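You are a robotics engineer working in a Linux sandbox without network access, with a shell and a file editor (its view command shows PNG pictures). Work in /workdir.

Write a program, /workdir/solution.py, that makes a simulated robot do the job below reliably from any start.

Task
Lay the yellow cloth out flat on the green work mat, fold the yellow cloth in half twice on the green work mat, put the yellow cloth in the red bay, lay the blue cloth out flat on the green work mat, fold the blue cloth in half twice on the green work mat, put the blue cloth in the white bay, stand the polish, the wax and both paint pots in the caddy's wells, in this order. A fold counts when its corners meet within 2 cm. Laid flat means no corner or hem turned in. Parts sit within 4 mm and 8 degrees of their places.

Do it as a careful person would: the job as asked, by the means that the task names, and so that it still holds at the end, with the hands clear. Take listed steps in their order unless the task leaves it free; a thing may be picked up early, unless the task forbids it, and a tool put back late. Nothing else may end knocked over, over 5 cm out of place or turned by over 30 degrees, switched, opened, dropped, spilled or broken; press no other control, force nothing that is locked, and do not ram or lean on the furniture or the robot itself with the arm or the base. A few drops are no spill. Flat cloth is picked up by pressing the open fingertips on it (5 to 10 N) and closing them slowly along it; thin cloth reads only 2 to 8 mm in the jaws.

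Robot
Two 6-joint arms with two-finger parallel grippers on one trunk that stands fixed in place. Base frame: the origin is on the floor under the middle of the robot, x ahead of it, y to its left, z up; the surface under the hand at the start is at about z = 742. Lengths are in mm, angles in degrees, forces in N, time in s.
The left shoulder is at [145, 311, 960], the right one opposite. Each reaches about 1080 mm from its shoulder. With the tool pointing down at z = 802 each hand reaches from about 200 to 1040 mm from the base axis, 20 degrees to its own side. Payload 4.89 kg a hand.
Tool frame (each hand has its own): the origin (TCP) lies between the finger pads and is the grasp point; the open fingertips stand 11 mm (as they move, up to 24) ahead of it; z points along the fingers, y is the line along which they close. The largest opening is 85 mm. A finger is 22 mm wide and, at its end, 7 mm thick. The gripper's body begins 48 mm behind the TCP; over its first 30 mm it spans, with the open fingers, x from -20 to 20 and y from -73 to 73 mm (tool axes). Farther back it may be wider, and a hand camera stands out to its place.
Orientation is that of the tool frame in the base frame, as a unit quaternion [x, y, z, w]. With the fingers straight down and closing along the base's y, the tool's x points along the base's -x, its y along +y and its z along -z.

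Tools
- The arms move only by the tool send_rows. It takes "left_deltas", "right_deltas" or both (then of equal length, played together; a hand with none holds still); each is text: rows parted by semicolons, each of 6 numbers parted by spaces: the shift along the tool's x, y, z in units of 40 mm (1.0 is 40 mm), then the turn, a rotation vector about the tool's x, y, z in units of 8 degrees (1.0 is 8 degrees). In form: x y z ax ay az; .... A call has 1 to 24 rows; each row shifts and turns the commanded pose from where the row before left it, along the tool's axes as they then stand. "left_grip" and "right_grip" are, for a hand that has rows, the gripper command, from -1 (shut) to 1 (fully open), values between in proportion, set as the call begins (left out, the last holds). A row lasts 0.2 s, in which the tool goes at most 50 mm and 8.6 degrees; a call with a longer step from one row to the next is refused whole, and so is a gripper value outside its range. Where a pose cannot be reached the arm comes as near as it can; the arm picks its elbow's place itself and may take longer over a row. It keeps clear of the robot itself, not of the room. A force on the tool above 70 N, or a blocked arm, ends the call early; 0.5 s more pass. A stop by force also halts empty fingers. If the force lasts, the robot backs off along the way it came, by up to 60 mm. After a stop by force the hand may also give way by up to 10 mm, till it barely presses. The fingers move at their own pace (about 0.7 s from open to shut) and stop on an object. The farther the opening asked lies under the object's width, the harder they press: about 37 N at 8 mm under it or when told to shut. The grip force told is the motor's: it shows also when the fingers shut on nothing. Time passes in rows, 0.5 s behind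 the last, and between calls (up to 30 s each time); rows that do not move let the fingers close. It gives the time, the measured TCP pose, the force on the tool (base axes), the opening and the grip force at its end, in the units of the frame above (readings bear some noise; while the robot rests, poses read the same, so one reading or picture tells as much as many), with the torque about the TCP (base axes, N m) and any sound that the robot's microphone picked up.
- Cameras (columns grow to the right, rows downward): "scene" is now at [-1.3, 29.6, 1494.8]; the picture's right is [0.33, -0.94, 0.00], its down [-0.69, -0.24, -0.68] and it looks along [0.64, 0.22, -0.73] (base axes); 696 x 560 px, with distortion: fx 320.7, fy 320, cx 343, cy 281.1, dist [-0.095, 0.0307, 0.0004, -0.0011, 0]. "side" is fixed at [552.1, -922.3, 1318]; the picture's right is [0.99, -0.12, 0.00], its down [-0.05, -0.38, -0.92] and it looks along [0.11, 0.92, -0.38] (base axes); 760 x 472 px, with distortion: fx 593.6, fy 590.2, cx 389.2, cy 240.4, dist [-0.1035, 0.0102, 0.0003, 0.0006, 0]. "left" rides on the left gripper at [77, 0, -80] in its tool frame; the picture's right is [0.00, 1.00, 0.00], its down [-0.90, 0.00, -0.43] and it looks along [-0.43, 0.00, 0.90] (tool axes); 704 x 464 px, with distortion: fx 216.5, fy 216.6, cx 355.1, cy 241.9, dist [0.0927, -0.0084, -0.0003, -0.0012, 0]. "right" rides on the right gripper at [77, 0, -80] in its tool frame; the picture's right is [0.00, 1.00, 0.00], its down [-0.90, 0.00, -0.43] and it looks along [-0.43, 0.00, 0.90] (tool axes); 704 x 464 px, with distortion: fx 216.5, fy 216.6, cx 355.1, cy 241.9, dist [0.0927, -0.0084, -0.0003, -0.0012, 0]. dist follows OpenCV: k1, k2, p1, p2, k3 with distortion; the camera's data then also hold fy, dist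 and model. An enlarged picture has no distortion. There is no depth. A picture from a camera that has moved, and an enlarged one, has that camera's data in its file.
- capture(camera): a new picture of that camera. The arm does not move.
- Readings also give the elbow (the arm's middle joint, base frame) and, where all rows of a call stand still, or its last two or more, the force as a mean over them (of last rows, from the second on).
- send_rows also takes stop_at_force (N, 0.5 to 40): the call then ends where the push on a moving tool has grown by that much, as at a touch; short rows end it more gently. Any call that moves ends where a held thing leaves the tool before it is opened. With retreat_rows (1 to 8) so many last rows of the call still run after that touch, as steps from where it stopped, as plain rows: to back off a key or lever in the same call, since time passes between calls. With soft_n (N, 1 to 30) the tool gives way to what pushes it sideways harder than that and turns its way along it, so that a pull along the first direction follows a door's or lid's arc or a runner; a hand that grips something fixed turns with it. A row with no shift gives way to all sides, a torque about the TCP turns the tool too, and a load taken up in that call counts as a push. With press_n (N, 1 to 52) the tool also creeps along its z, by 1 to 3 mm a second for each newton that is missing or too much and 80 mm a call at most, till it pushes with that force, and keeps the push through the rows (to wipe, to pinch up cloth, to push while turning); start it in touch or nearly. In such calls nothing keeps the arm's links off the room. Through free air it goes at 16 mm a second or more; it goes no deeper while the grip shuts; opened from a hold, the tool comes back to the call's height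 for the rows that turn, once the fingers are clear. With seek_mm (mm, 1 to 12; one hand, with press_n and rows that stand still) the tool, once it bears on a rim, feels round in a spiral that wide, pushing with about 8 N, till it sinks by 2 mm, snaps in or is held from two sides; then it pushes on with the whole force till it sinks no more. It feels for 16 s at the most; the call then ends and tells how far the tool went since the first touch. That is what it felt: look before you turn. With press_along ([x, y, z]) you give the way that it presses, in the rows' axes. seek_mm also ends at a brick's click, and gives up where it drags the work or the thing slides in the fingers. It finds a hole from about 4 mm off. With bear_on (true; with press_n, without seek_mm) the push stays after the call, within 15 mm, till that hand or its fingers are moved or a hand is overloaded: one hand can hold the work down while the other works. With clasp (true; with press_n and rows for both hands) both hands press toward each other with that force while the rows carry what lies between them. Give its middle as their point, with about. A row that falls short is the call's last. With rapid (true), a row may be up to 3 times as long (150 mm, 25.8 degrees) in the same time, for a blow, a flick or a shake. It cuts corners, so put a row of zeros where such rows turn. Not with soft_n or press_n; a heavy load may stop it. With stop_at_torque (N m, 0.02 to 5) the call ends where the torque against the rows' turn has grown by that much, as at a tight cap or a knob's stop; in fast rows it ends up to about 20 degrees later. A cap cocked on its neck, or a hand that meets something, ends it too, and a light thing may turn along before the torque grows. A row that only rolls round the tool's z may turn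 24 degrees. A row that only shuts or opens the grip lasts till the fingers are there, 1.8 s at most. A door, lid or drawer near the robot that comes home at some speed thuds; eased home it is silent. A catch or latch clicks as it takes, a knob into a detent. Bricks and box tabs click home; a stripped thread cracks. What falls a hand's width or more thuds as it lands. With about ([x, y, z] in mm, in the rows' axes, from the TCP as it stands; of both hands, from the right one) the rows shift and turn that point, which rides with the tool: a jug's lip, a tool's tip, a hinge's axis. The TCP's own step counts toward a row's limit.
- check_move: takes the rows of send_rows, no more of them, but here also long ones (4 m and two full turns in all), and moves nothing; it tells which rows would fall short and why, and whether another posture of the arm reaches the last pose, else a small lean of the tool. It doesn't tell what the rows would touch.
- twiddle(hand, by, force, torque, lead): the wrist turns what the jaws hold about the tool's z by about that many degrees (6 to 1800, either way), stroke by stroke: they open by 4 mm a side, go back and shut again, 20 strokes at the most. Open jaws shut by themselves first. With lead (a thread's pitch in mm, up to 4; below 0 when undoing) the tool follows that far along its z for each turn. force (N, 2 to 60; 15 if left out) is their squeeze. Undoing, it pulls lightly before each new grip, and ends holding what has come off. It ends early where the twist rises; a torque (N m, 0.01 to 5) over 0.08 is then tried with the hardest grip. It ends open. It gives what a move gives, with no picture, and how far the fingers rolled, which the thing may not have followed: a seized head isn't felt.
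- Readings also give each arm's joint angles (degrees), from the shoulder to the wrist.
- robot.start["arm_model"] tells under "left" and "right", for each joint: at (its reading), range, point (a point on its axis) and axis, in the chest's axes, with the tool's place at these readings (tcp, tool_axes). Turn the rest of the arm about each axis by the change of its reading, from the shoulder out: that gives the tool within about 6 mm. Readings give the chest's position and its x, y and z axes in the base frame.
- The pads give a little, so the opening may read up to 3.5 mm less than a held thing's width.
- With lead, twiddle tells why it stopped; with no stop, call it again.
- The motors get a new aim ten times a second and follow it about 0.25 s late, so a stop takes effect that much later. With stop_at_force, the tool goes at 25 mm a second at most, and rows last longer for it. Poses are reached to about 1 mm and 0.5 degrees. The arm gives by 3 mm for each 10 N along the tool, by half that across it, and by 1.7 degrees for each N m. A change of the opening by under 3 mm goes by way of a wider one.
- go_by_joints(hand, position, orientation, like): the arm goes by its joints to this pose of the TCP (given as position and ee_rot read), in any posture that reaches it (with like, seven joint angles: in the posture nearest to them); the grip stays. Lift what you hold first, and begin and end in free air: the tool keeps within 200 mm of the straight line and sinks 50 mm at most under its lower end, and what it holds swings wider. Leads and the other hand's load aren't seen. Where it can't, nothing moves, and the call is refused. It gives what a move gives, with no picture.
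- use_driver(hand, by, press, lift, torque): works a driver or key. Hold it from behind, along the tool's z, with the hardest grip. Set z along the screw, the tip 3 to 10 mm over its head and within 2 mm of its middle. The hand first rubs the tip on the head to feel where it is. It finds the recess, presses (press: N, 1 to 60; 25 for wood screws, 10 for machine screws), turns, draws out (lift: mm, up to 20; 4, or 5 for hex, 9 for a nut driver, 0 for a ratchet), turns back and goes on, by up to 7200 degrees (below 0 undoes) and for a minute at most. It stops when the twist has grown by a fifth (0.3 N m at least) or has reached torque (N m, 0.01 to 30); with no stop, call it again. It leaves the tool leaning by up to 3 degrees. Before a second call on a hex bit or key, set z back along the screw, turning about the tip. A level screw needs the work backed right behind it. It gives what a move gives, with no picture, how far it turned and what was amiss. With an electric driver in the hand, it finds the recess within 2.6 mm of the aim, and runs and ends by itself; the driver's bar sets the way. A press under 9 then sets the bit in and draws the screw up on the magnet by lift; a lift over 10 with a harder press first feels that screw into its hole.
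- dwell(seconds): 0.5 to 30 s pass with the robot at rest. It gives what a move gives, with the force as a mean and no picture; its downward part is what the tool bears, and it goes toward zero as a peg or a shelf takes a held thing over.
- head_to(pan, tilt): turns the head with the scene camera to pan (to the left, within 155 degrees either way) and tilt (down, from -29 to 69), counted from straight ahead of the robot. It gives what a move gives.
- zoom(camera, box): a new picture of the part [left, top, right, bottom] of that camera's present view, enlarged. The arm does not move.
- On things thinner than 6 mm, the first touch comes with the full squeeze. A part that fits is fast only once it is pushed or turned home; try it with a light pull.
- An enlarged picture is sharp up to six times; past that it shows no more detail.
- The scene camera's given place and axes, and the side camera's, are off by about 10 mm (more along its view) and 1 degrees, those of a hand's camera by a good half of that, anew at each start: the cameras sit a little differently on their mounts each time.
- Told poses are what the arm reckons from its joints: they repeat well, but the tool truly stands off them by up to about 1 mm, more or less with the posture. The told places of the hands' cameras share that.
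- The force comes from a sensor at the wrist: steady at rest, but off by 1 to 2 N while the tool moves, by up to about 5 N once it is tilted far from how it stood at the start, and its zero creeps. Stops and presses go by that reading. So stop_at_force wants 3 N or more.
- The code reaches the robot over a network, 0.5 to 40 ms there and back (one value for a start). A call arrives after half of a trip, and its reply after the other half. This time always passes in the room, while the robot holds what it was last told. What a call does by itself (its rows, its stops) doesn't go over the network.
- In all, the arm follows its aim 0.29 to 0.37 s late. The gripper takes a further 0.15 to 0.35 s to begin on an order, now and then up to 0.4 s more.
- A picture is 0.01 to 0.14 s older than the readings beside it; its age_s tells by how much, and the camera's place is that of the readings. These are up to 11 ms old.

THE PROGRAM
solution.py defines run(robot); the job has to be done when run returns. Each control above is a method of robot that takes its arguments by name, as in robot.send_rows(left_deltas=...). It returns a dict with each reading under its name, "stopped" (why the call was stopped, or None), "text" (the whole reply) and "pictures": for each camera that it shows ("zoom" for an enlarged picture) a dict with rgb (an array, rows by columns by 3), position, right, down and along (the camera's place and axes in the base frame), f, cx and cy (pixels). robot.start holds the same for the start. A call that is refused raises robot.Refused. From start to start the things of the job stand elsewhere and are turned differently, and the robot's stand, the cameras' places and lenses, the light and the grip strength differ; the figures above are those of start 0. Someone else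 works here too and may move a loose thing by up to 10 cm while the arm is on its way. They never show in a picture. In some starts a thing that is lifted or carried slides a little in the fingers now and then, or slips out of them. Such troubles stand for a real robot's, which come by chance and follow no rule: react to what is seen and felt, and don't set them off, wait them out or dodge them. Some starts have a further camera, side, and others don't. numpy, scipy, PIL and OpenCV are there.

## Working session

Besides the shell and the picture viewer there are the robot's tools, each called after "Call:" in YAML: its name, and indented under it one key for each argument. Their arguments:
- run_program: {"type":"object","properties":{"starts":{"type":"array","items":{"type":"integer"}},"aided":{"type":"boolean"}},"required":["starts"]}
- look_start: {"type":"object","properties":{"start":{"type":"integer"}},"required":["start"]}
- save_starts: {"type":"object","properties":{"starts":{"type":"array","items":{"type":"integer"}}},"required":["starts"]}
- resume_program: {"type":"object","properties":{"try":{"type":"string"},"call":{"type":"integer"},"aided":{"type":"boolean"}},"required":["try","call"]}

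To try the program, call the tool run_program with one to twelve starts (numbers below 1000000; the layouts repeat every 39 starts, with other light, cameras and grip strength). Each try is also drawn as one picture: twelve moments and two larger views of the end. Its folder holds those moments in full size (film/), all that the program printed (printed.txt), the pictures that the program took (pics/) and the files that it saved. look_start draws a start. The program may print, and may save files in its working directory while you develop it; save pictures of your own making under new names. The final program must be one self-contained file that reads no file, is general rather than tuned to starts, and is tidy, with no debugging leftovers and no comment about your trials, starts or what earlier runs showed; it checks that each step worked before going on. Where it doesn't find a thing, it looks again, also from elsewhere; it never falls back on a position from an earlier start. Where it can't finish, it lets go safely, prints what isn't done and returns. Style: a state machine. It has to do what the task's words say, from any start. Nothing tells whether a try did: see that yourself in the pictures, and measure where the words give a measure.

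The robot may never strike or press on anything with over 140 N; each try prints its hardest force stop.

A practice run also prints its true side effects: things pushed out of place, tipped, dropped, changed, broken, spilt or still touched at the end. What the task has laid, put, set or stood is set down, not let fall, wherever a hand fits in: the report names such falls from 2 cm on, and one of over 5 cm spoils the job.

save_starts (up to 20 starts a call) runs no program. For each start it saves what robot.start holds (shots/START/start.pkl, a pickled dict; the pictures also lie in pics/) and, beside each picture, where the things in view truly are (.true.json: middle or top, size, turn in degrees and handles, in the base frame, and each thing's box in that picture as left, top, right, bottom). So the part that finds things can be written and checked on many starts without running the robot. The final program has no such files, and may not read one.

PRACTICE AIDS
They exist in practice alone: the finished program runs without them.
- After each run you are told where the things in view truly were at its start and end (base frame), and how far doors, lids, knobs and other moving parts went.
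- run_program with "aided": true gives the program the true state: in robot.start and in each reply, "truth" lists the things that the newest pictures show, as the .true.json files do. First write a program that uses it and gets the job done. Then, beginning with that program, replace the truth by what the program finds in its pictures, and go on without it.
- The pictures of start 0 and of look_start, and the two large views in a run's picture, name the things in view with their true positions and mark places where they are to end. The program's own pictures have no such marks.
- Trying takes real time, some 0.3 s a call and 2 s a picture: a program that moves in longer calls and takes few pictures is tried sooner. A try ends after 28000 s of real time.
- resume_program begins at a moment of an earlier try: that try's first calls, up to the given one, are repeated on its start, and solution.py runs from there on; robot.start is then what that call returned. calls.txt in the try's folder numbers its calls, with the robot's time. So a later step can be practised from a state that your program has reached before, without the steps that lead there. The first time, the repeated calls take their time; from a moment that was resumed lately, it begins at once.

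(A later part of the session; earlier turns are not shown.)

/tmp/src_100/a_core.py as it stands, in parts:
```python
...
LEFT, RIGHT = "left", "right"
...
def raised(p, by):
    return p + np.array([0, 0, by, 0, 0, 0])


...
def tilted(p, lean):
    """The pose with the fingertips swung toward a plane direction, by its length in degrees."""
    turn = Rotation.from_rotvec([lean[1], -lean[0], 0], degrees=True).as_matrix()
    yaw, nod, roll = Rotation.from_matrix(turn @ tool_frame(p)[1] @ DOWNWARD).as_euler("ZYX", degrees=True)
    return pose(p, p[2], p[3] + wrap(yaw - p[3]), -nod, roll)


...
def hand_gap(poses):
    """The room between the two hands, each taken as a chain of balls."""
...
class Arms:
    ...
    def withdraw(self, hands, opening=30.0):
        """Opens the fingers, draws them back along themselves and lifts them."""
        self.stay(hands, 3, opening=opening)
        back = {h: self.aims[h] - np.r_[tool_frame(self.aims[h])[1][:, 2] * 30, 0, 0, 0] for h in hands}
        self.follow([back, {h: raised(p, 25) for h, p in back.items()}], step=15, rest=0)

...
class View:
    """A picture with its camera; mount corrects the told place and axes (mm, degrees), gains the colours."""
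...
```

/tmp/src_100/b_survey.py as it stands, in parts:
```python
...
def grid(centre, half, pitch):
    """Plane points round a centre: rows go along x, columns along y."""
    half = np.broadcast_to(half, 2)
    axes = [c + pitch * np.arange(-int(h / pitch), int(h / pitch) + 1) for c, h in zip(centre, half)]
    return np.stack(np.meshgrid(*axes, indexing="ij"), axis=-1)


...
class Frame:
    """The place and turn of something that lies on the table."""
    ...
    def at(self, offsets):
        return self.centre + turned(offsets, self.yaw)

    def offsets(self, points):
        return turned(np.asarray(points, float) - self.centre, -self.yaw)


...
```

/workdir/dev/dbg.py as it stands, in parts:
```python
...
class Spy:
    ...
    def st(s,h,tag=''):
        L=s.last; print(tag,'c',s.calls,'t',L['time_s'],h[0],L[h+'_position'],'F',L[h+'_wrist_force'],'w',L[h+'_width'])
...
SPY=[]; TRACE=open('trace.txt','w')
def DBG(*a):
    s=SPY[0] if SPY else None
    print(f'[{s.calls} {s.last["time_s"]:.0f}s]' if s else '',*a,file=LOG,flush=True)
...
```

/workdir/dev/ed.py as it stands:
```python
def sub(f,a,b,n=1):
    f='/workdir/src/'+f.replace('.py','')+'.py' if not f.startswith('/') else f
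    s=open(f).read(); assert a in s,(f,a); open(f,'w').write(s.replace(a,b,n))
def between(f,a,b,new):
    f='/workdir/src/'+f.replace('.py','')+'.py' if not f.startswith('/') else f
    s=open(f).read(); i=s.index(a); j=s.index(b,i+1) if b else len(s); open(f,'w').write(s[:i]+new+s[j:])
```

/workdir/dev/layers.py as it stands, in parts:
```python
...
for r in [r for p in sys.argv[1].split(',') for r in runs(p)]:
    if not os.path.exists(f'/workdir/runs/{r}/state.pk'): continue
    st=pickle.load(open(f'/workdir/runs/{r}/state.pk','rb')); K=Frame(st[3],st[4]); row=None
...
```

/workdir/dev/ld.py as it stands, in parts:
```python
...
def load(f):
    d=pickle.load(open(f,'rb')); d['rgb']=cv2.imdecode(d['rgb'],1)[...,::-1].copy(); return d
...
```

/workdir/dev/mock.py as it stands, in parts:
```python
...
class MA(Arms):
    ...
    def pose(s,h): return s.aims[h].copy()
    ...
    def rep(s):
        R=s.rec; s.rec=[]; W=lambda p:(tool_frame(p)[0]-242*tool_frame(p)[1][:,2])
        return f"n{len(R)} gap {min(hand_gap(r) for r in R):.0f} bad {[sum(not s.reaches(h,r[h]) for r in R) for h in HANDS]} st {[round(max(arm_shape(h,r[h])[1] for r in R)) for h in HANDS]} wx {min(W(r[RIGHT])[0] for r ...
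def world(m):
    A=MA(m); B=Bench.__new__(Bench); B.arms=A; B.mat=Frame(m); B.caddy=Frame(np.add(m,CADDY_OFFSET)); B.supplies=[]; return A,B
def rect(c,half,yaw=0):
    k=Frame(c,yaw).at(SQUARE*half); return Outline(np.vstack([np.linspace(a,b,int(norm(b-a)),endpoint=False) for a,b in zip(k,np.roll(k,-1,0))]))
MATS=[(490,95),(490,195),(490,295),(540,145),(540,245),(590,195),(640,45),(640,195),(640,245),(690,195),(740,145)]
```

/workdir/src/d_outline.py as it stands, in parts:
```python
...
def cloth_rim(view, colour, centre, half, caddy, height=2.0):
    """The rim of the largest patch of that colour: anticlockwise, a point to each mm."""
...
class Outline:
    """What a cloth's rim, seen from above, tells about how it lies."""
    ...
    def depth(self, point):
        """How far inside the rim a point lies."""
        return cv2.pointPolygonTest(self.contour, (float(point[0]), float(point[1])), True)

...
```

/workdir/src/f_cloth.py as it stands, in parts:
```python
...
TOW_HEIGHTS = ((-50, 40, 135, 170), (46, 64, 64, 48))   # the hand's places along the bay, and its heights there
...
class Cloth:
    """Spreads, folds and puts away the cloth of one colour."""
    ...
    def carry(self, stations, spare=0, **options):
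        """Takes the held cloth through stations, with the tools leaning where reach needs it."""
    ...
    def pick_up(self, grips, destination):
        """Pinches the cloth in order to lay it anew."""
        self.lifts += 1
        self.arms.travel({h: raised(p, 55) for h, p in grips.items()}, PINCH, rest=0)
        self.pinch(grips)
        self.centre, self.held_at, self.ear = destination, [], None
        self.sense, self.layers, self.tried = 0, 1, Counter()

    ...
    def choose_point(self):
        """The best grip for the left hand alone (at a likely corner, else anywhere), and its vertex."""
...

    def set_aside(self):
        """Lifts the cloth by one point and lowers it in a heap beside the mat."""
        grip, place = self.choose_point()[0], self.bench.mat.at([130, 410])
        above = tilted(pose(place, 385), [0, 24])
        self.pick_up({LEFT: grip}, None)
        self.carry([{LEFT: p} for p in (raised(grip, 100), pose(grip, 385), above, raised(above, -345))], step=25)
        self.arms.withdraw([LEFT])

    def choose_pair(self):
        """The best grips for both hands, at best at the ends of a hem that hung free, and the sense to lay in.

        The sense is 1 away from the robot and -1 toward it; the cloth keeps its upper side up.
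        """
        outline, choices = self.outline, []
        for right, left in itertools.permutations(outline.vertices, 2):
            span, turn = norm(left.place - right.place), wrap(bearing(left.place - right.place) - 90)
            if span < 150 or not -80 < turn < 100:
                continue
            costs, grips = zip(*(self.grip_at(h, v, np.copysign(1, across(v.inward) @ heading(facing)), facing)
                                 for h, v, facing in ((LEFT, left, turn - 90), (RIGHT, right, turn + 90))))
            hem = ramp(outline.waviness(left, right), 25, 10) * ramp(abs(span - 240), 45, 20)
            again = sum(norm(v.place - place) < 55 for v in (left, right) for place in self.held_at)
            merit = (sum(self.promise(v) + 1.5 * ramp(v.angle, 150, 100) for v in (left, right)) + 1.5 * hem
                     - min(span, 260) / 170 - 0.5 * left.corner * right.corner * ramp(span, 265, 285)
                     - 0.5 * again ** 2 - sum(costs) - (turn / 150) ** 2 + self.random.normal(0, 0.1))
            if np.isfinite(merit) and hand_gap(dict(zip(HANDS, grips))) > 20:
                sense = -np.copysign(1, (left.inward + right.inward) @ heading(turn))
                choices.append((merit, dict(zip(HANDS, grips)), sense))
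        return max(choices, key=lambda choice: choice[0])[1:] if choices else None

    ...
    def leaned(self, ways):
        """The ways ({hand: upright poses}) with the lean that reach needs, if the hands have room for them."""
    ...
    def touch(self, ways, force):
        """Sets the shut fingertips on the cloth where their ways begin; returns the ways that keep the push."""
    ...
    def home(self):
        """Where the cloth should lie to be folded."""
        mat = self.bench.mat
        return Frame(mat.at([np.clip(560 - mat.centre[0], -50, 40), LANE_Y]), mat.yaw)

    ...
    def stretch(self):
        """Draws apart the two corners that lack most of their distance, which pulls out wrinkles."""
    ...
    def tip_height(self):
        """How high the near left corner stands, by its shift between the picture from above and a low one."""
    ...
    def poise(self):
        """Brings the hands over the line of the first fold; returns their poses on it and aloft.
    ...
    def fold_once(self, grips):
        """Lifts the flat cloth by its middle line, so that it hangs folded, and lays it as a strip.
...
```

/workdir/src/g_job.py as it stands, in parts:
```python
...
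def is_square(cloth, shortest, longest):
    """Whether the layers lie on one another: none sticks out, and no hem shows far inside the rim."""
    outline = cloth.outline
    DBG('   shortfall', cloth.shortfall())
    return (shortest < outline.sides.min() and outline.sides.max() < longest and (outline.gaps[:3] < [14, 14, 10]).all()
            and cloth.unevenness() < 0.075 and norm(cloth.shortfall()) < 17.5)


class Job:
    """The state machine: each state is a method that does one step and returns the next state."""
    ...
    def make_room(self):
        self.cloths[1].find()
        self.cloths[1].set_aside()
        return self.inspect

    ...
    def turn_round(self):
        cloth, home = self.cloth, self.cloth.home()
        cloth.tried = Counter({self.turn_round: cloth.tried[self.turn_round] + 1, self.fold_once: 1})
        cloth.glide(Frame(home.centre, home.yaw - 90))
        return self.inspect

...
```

View /tmp/m.png

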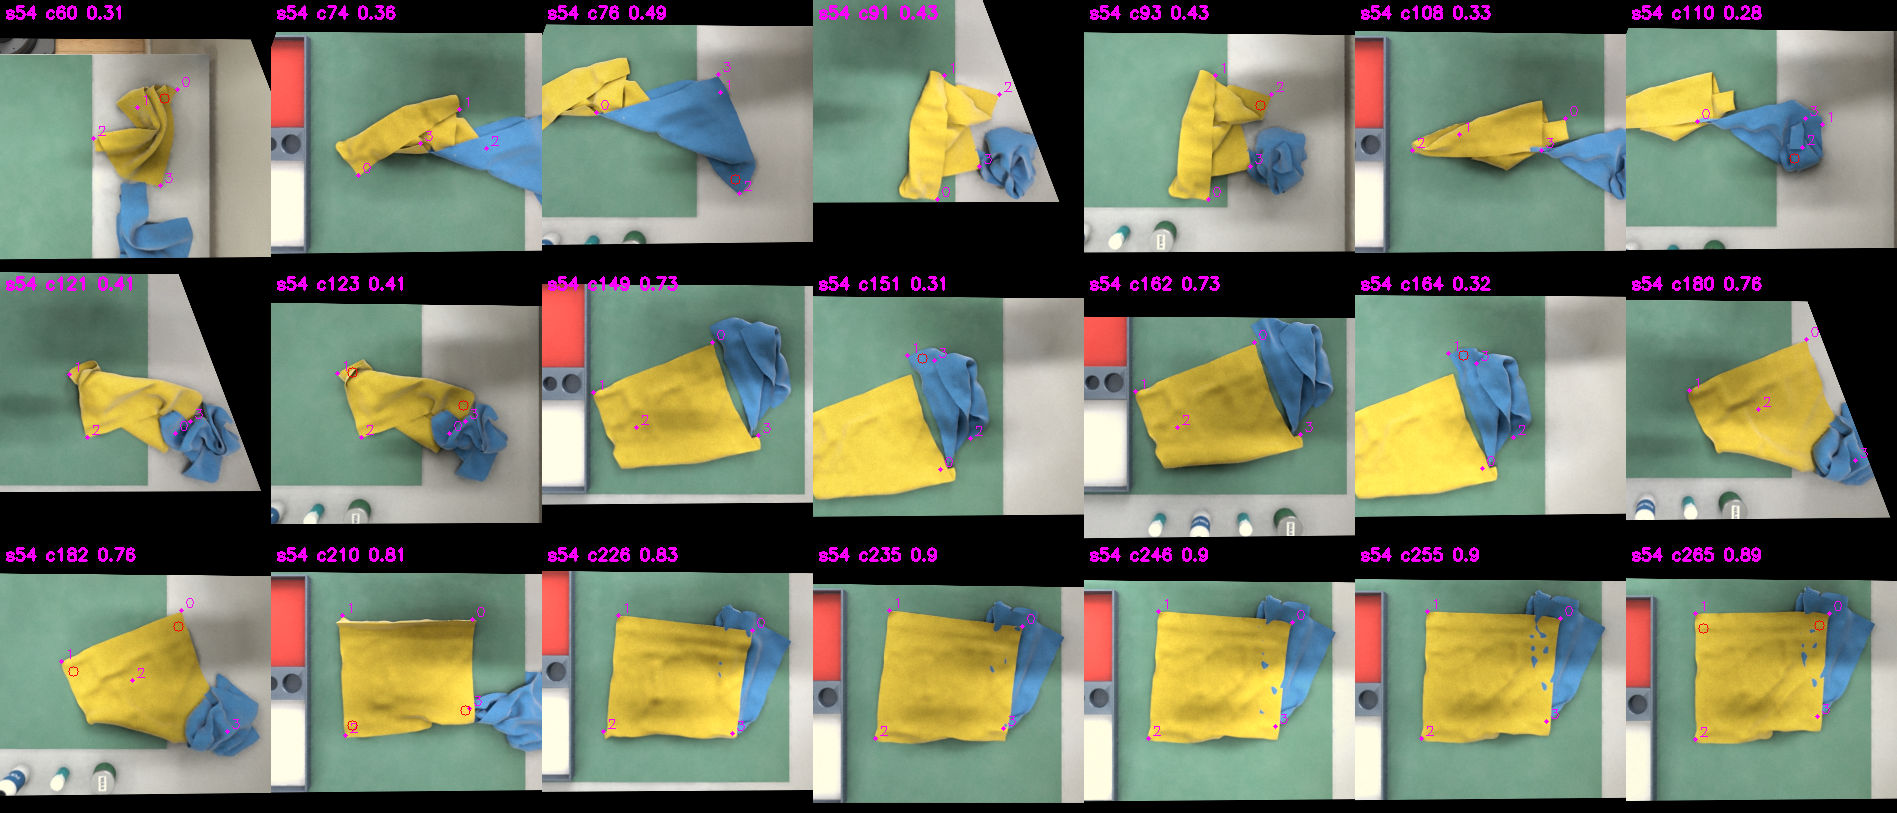

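```bash
cd /workdir; cat > /tmp/e1.py <<'E'
exec(open('/workdir/dev/ed.py').read())
between('f_cloth','    def set_aside(self):','    def choose_pair','''    def hold_down(self, other):
        """Sets the right hand's fingertips on the cloth, near another cloth's outline."""
        places = [p for p in grid(self.centre, 180, 15).reshape(-1, 2) if self.outline.depth(p) > 15]
        for place in sorted(places, key=lambda p: abs(other.depth(p) + 45)):
            ways = self.leaned({RIGHT: [pose(place, 0, 60)]})
            if ways and hand_gap({LEFT: self.arms.aims[LEFT], RIGHT: ways[RIGHT][0]}) > 30:
                self.touch(ways, 8)
                return

    def set_aside(self, other):
        """Lifts the cloth off another, on which it may have caught, and lowers it in a heap beside the mat."""
        grip, place = self.choose_point()[0], self.bench.mat.at([130, 410])
        above = tilted(pose(place, 385), [0, 24])
        self.pick_up({LEFT: grip}, None)
        other.hold_down(self.outline)
        self.carry([{LEFT: p} for p in (raised(grip, 100), pose(grip, 385), above, raised(above, -345))], step=20)
        self.arms.withdraw([LEFT])

''')
sub('g_job','self.cloths[1].set_aside()','self.cloths[1].set_aside(self.cloth)')
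E
python3 /tmp/e1.py; cat dev/mock.py; cat /tmp/t5.py | head -30
```

```text
exec(open('/workdir/dev/sol.py').read())
DBG=lambda *a:None; TIPS=lambda *a:None; SPY=[type('S',(),{})()]
class MA(Arms):
    def __init__(s,m): s.wall_y=m[1]+545; s.aims={LEFT:pose([m[0],m[1]+100],300),RIGHT:pose([430,m[1]-420],200,50)}; s.rec=[]; s.readings={'time_s':0}; s.rapid=[]
    def width(s,h): return 2.0
    def force(s,h): return np.array([0,0,np.clip(6*(2.5-s.aims[h][2]),0,6)])
    def pose(s,h): return s.aims[h].copy()
    def _send(s,tracks,opening,options):
        if options.get('rapid'):
            r=np.array([[x.split() for x in t.split(';')] for t in Arms._deltas(tracks).values()],float); s.rapid.append((r.shape[1],round(np.linalg.norm(r[...,:3],axis=-1).max()*40),round(np.linalg.norm(r[...,3:],axis=-1).max()*8)))
        for i in range(1,len(next(iter(tracks.values())))):
            s.aims.update({h:t[i] for h,t in tracks.items()}); s.rec.append(dict(s.aims))
    def rep(s):
        R=s.rec; s.rec=[]; W=lambda p:(tool_frame(p)[0]-242*tool_frame(p)[1][:,2])
        return f"n{len(R)} gap {min(hand_gap(r) for r in R):.0f} bad {[sum(not s.reaches(h,r[h]) for r in R) for h in HANDS]} st {[round(max(arm_shape(h,r[h])[1] for r in R)) for h in HANDS]} wx {min(W(r[RIGHT])[0] for r in R):.0f}"
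def world(m):
    A=MA(m); B=Bench.__new__(Bench); B.arms=A; B.mat=Frame(m); B.caddy=Frame(np.add(m,CADDY_OFFSET)); B.supplies=[]; return A,B
def rect(c,half,yaw=0):
    k=Frame(c,yaw).at(SQUARE*half); return Outline(np.vstack([np.linspace(a,b,int(norm(b-a)),endpoint=False) for a,b in zip(k,np.roll(k,-1,0))]))
MATS=[(490,95),(490,195),(490,295),(540,145),(540,245),(590,195),(640,45),(640,195),(640,245),(690,195),(740,145)]
exec(open('/workdir/dev/mock.py').read()); SLOW=False
MA.force=lambda s,h: np.array([0,0,np.clip(6*(2.5-s.aims[h][2]),0,11)])
for m in MATS:
    out=[]
    for col in BAYS:
      for yaw in (-5,0,5):
        A,B=world(m); C=Cloth(B,col)
        C.outline=rect(B.caddy.at([max(78,624-B.caddy.centre[0])-63,250]),64,yaw)
        try: C.put_away(); out.append(A.rep().split(' ',1)[1])
        except Setback as e: out.append('FAIL')
    print(m,out[0],out[2],'|',out[3],out[5])
```

```bash
cd /workdir; cat > /tmp/t6.py <<'E'
exec(open('/workdir/dev/mock.py').read())
import time
for m in MATS:
    A,B=world(m); C=Cloth(B,'yellow'); C.outline=rect(C.home().centre,127,3); C.outline.skew=15; C.centre=C.outline.frame.centre; out=[]
    g=C.poise(); C.overweight=lambda h:0; C.fold_once(g); out.append(A.rep()); A.aims=MA(m).aims
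    J=Job.__new__(Job); J.cloths=[C]; J.arms=A; J.bench=B; C.poise(); J.turn_round(); out.append(A.rep()); A.aims=MA(m).aims
    C.outline=rect(C.home().centre,[118,127],3); C.stretch(); out.append(A.rep()); A.aims=MA(m).aims
    D=Cloth(B,'blue'); D.outline=rect(B.mat.at([50,280]),60,20); t=time.time(); D.set_aside(C); out.append(A.rep())
    print(m,[(p[0][:2]-C.centre).round() for p in g.values()],*out,B.mat.offsets(A.aims[RIGHT][:2]).round(),round(time.time()-t,1),sep=' | ')
r='093_start1014'; st=pickle.load(open(f'/workdir/runs/{r}/state.pk','rb')); B.caddy=Frame(st[3],st[4])
C.view=View(load(f'/workdir/runs/{r}/c0118_zoom.pkl'),st[0]); C.outline=Outline(cloth_rim(C.view,'yellow',np.array([620,280]),250,B.caddy))
B.eye=type('E',(),{'whole':lambda s:View(load(f'/workdir/runs/{r}/c0122_left.pkl'),st[0])})(); print(C.tip_height(),C.outline.skew,C.outline.notch,C.choose_pair())
C.view=View(load(f'/workdir/runs/{r}/c0153_zoom.pkl'),st[0]); C.outline=Outline(cloth_rim(C.view,'yellow',np.array([700,250]),250,B.caddy)); print(is_square(C,112,139.5))
E
python3 /tmp/t6.py
```

```text
(490, 95) | [array([ -1., 115.]), array([   3., -115.])] | n70 gap 56 bad [0, 0] st [568, 646] wx 324 | n97 gap 30 bad [0, 0] st [498, 653] wx 436 | n38 gap 15 bad [0, 0] st [584, 500] wx 410 | n147 gap -14 bad [0, 0] st [599, 794] wx 430 | [115. 185.] | 0.3
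(490, 195) | [array([ -1., 115.]), array([   3., -115.])] | n70 gap 56 bad [0, 0] st [543, 704] wx 324 | n97 gap 14 bad [0, 0] st [470, 724] wx 436 | n49 gap 20 bad [0, 0] st [479, 727] wx 382 | n148 gap 1 bad [0, 0] st [598, 799] wx 430 | [100. 185.] | 0.2
(490, 295) | [array([ -1., 115.]), array([   3., -115.])] | n70 gap 56 bad [0, 0] st [534, 769] wx 324 | n101 gap 17 bad [0, 0] st [459, 782] wx 436 | n42 gap 13 bad [0, 0] st [508, 646] wx 401 | n143 gap 40 bad [0, 0] st [613, 801] wx 430 | [ 55. 170.] | 0.2
(540, 145) | [array([ -1., 115.]), array([   3., -115.])] | n70 gap 56 bad [0, 0] st [560, 679] wx 331 | n97 gap 22 bad [0, 0] st [517, 708] wx 438 | n49 gap 24 bad [0, 0] st [521, 695] wx 410 | n152 gap 12 bad [0, 0] st [636, 803] wx 430 | [110. 185.] | 0.3
(540, 245) | [array([ -1., 115.]), array([   3., -115.])] | n70 gap 56 bad [0, 0] st [543, 740] wx 331 | n101 gap 24 bad [0, 0] st [499, 762] wx 438 | n42 gap 18 bad [0, 0] st [550, 618] wx 429 | n141 gap 39 bad [0, 0] st [643, 805] wx 430 | [ 95. 185.] | 0.3
(590, 195) | [array([ -1., 115.]), array([   3., -115.])] | n70 gap 56 bad [0, 0] st [596, 747] wx 381 | n97 gap 14 bad [0, 0] st [542, 744] wx 438 | n42 gap 22 bad [0, 0] st [566, 577] wx 428 | n152 gap 30 bad [0, 0] st [679, 805] wx 430 | [ 60. 170.] | 0.2
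(640, 45) | [array([ -1., 115.]), array([   3., -115.])] | n70 gap 56 bad [0, 0] st [680, 712] wx 431 | n97 gap 37 bad [0, 0] st [622, 665] wx 440 | n45 gap 16 bad [0, 0] st [625, 644] wx 431 | n150 gap 30 bad [0, 0] st [726, 763] wx 430 | [ 25. 140.] | 0.3
(640, 195) | [array([ -1., 115.]), array([   3., -115.])] | n70 gap 56 bad [0, 0] st [643, 767] wx 431 | n97 gap 15 bad [0, 0] st [581, 764] wx 440 | n42 gap 22 bad [0, 0] st [594, 595] wx 432 | n151 gap 37 bad [0, 0] st [721, 801] wx 430 | [ 10. 155.] | 0.2
(640, 245) | [array([ -1., 115.]), array([   3., -115.])] | n70 gap 56 bad [0, 0] st [637, 757] wx 431 | n101 gap 25 bad [0, 0] st [575, 781] wx 440 | n42 gap 18 bad [0, 0] st [580, 635] wx 432 | n143 gap 25 bad [0, 0] st [726, 803] wx 430 | [-20. 170.] | 0.2
(690, 195) | [array([ -1., 115.]), array([   3., -115.])] | n70 gap 56 bad [0, 0] st [691, 768] wx 443 | n97 gap 15 bad [0, 0] st [623, 800] wx 443 | n49 gap 24 bad [0, 0] st [627, 778] wx 433 | n152 gap 31 bad [0, 0] st [764, 801] wx 430 | [-20. 170.] | 0.2
(740, 145) | [array([ -1., 115.]), array([   3., -115.])] | n70 gap 56 bad [0, 0] st [747, 767] wx 445 | n97 gap 22 bad [0, 0] st [675, 804] wx 445 | n45 gap 12 bad [0, 0] st [679, 781] wx 438 | n148 gap 39 bad [0, 0] st [788, 804] wx 430 | [ 10. 155.] | 0.2
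8 -19.158747399258345 18.594685270505455 ({'left': array([718.8, 388.5,   0. , -91. ,   0. ,   0. ]), 'right': array([721.6, 160.8,   0. ,  93.4,   0. ,   0. ])}, np.float64(1.0))
True
```

```bash
cd /workdir; sed -i 's/RIGHT: ways\[RIGHT\]\[0\]}) > 30:/RIGHT: ways[RIGHT][0]}) > 70:/' src/f_cloth.py; python3 /tmp/t6.py | cut -d'|' -f1,6,7 | head -11; cat > /tmp/opt.py <<'E'
TMAX=960
_pa=Cloth.put_away
def _put(self):
    global TOW_HEIGHTS
    h=(52,64)[(int(SPY[0].start['left_position'][0]*10)+len(self.colour)//2)%2]; TOW_HEIGHTS=((-50,40,135,170),(46,h,h,48)); DBG('   tow',h); _pa(self)
Cloth.put_away=_put
E
dev/mk.sh dev/main.py /tmp/opt.py
```

```text
(490, 95) | n146 gap 27 bad [0, 0] st [599, 769] wx 430 | [130. 140.] 
(490, 195) | n147 gap 35 bad [0, 0] st [598, 801] wx 430 | [130. 155.] 
(490, 295) | n131 gap 74 bad [0, 0] st [613, 804] wx 430 | [130. 170.] 
(540, 145) | n151 gap 38 bad [0, 0] st [636, 805] wx 430 | [ 95. 125.] 
(540, 245) | n151 gap 63 bad [0, 0] st [643, 803] wx 430 | [ 95. 140.] 
(590, 195) | n150 gap 48 bad [0, 0] st [679, 803] wx 430 | [ 30. 110.] 
(640, 45) | n149 gap 74 bad [0, 0] st [726, 721] wx 430 | [10. 95.] 
(640, 195) | n150 gap 69 bad [0, 0] st [721, 803] wx 430 | [ 10. 110.] 
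(640, 245) | n151 gap 69 bad [0, 0] st [726, 800] wx 430 | [ 10. 125.] 
(690, 195) | n147 gap 70 bad [0, 0] st [764, 802] wx 430 | [ 25. 125.] 
(740, 145) | n151 gap 80 bad [0, 0] st [788, 796] wx 430 | [ 10. 110.] 
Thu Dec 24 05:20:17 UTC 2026
```

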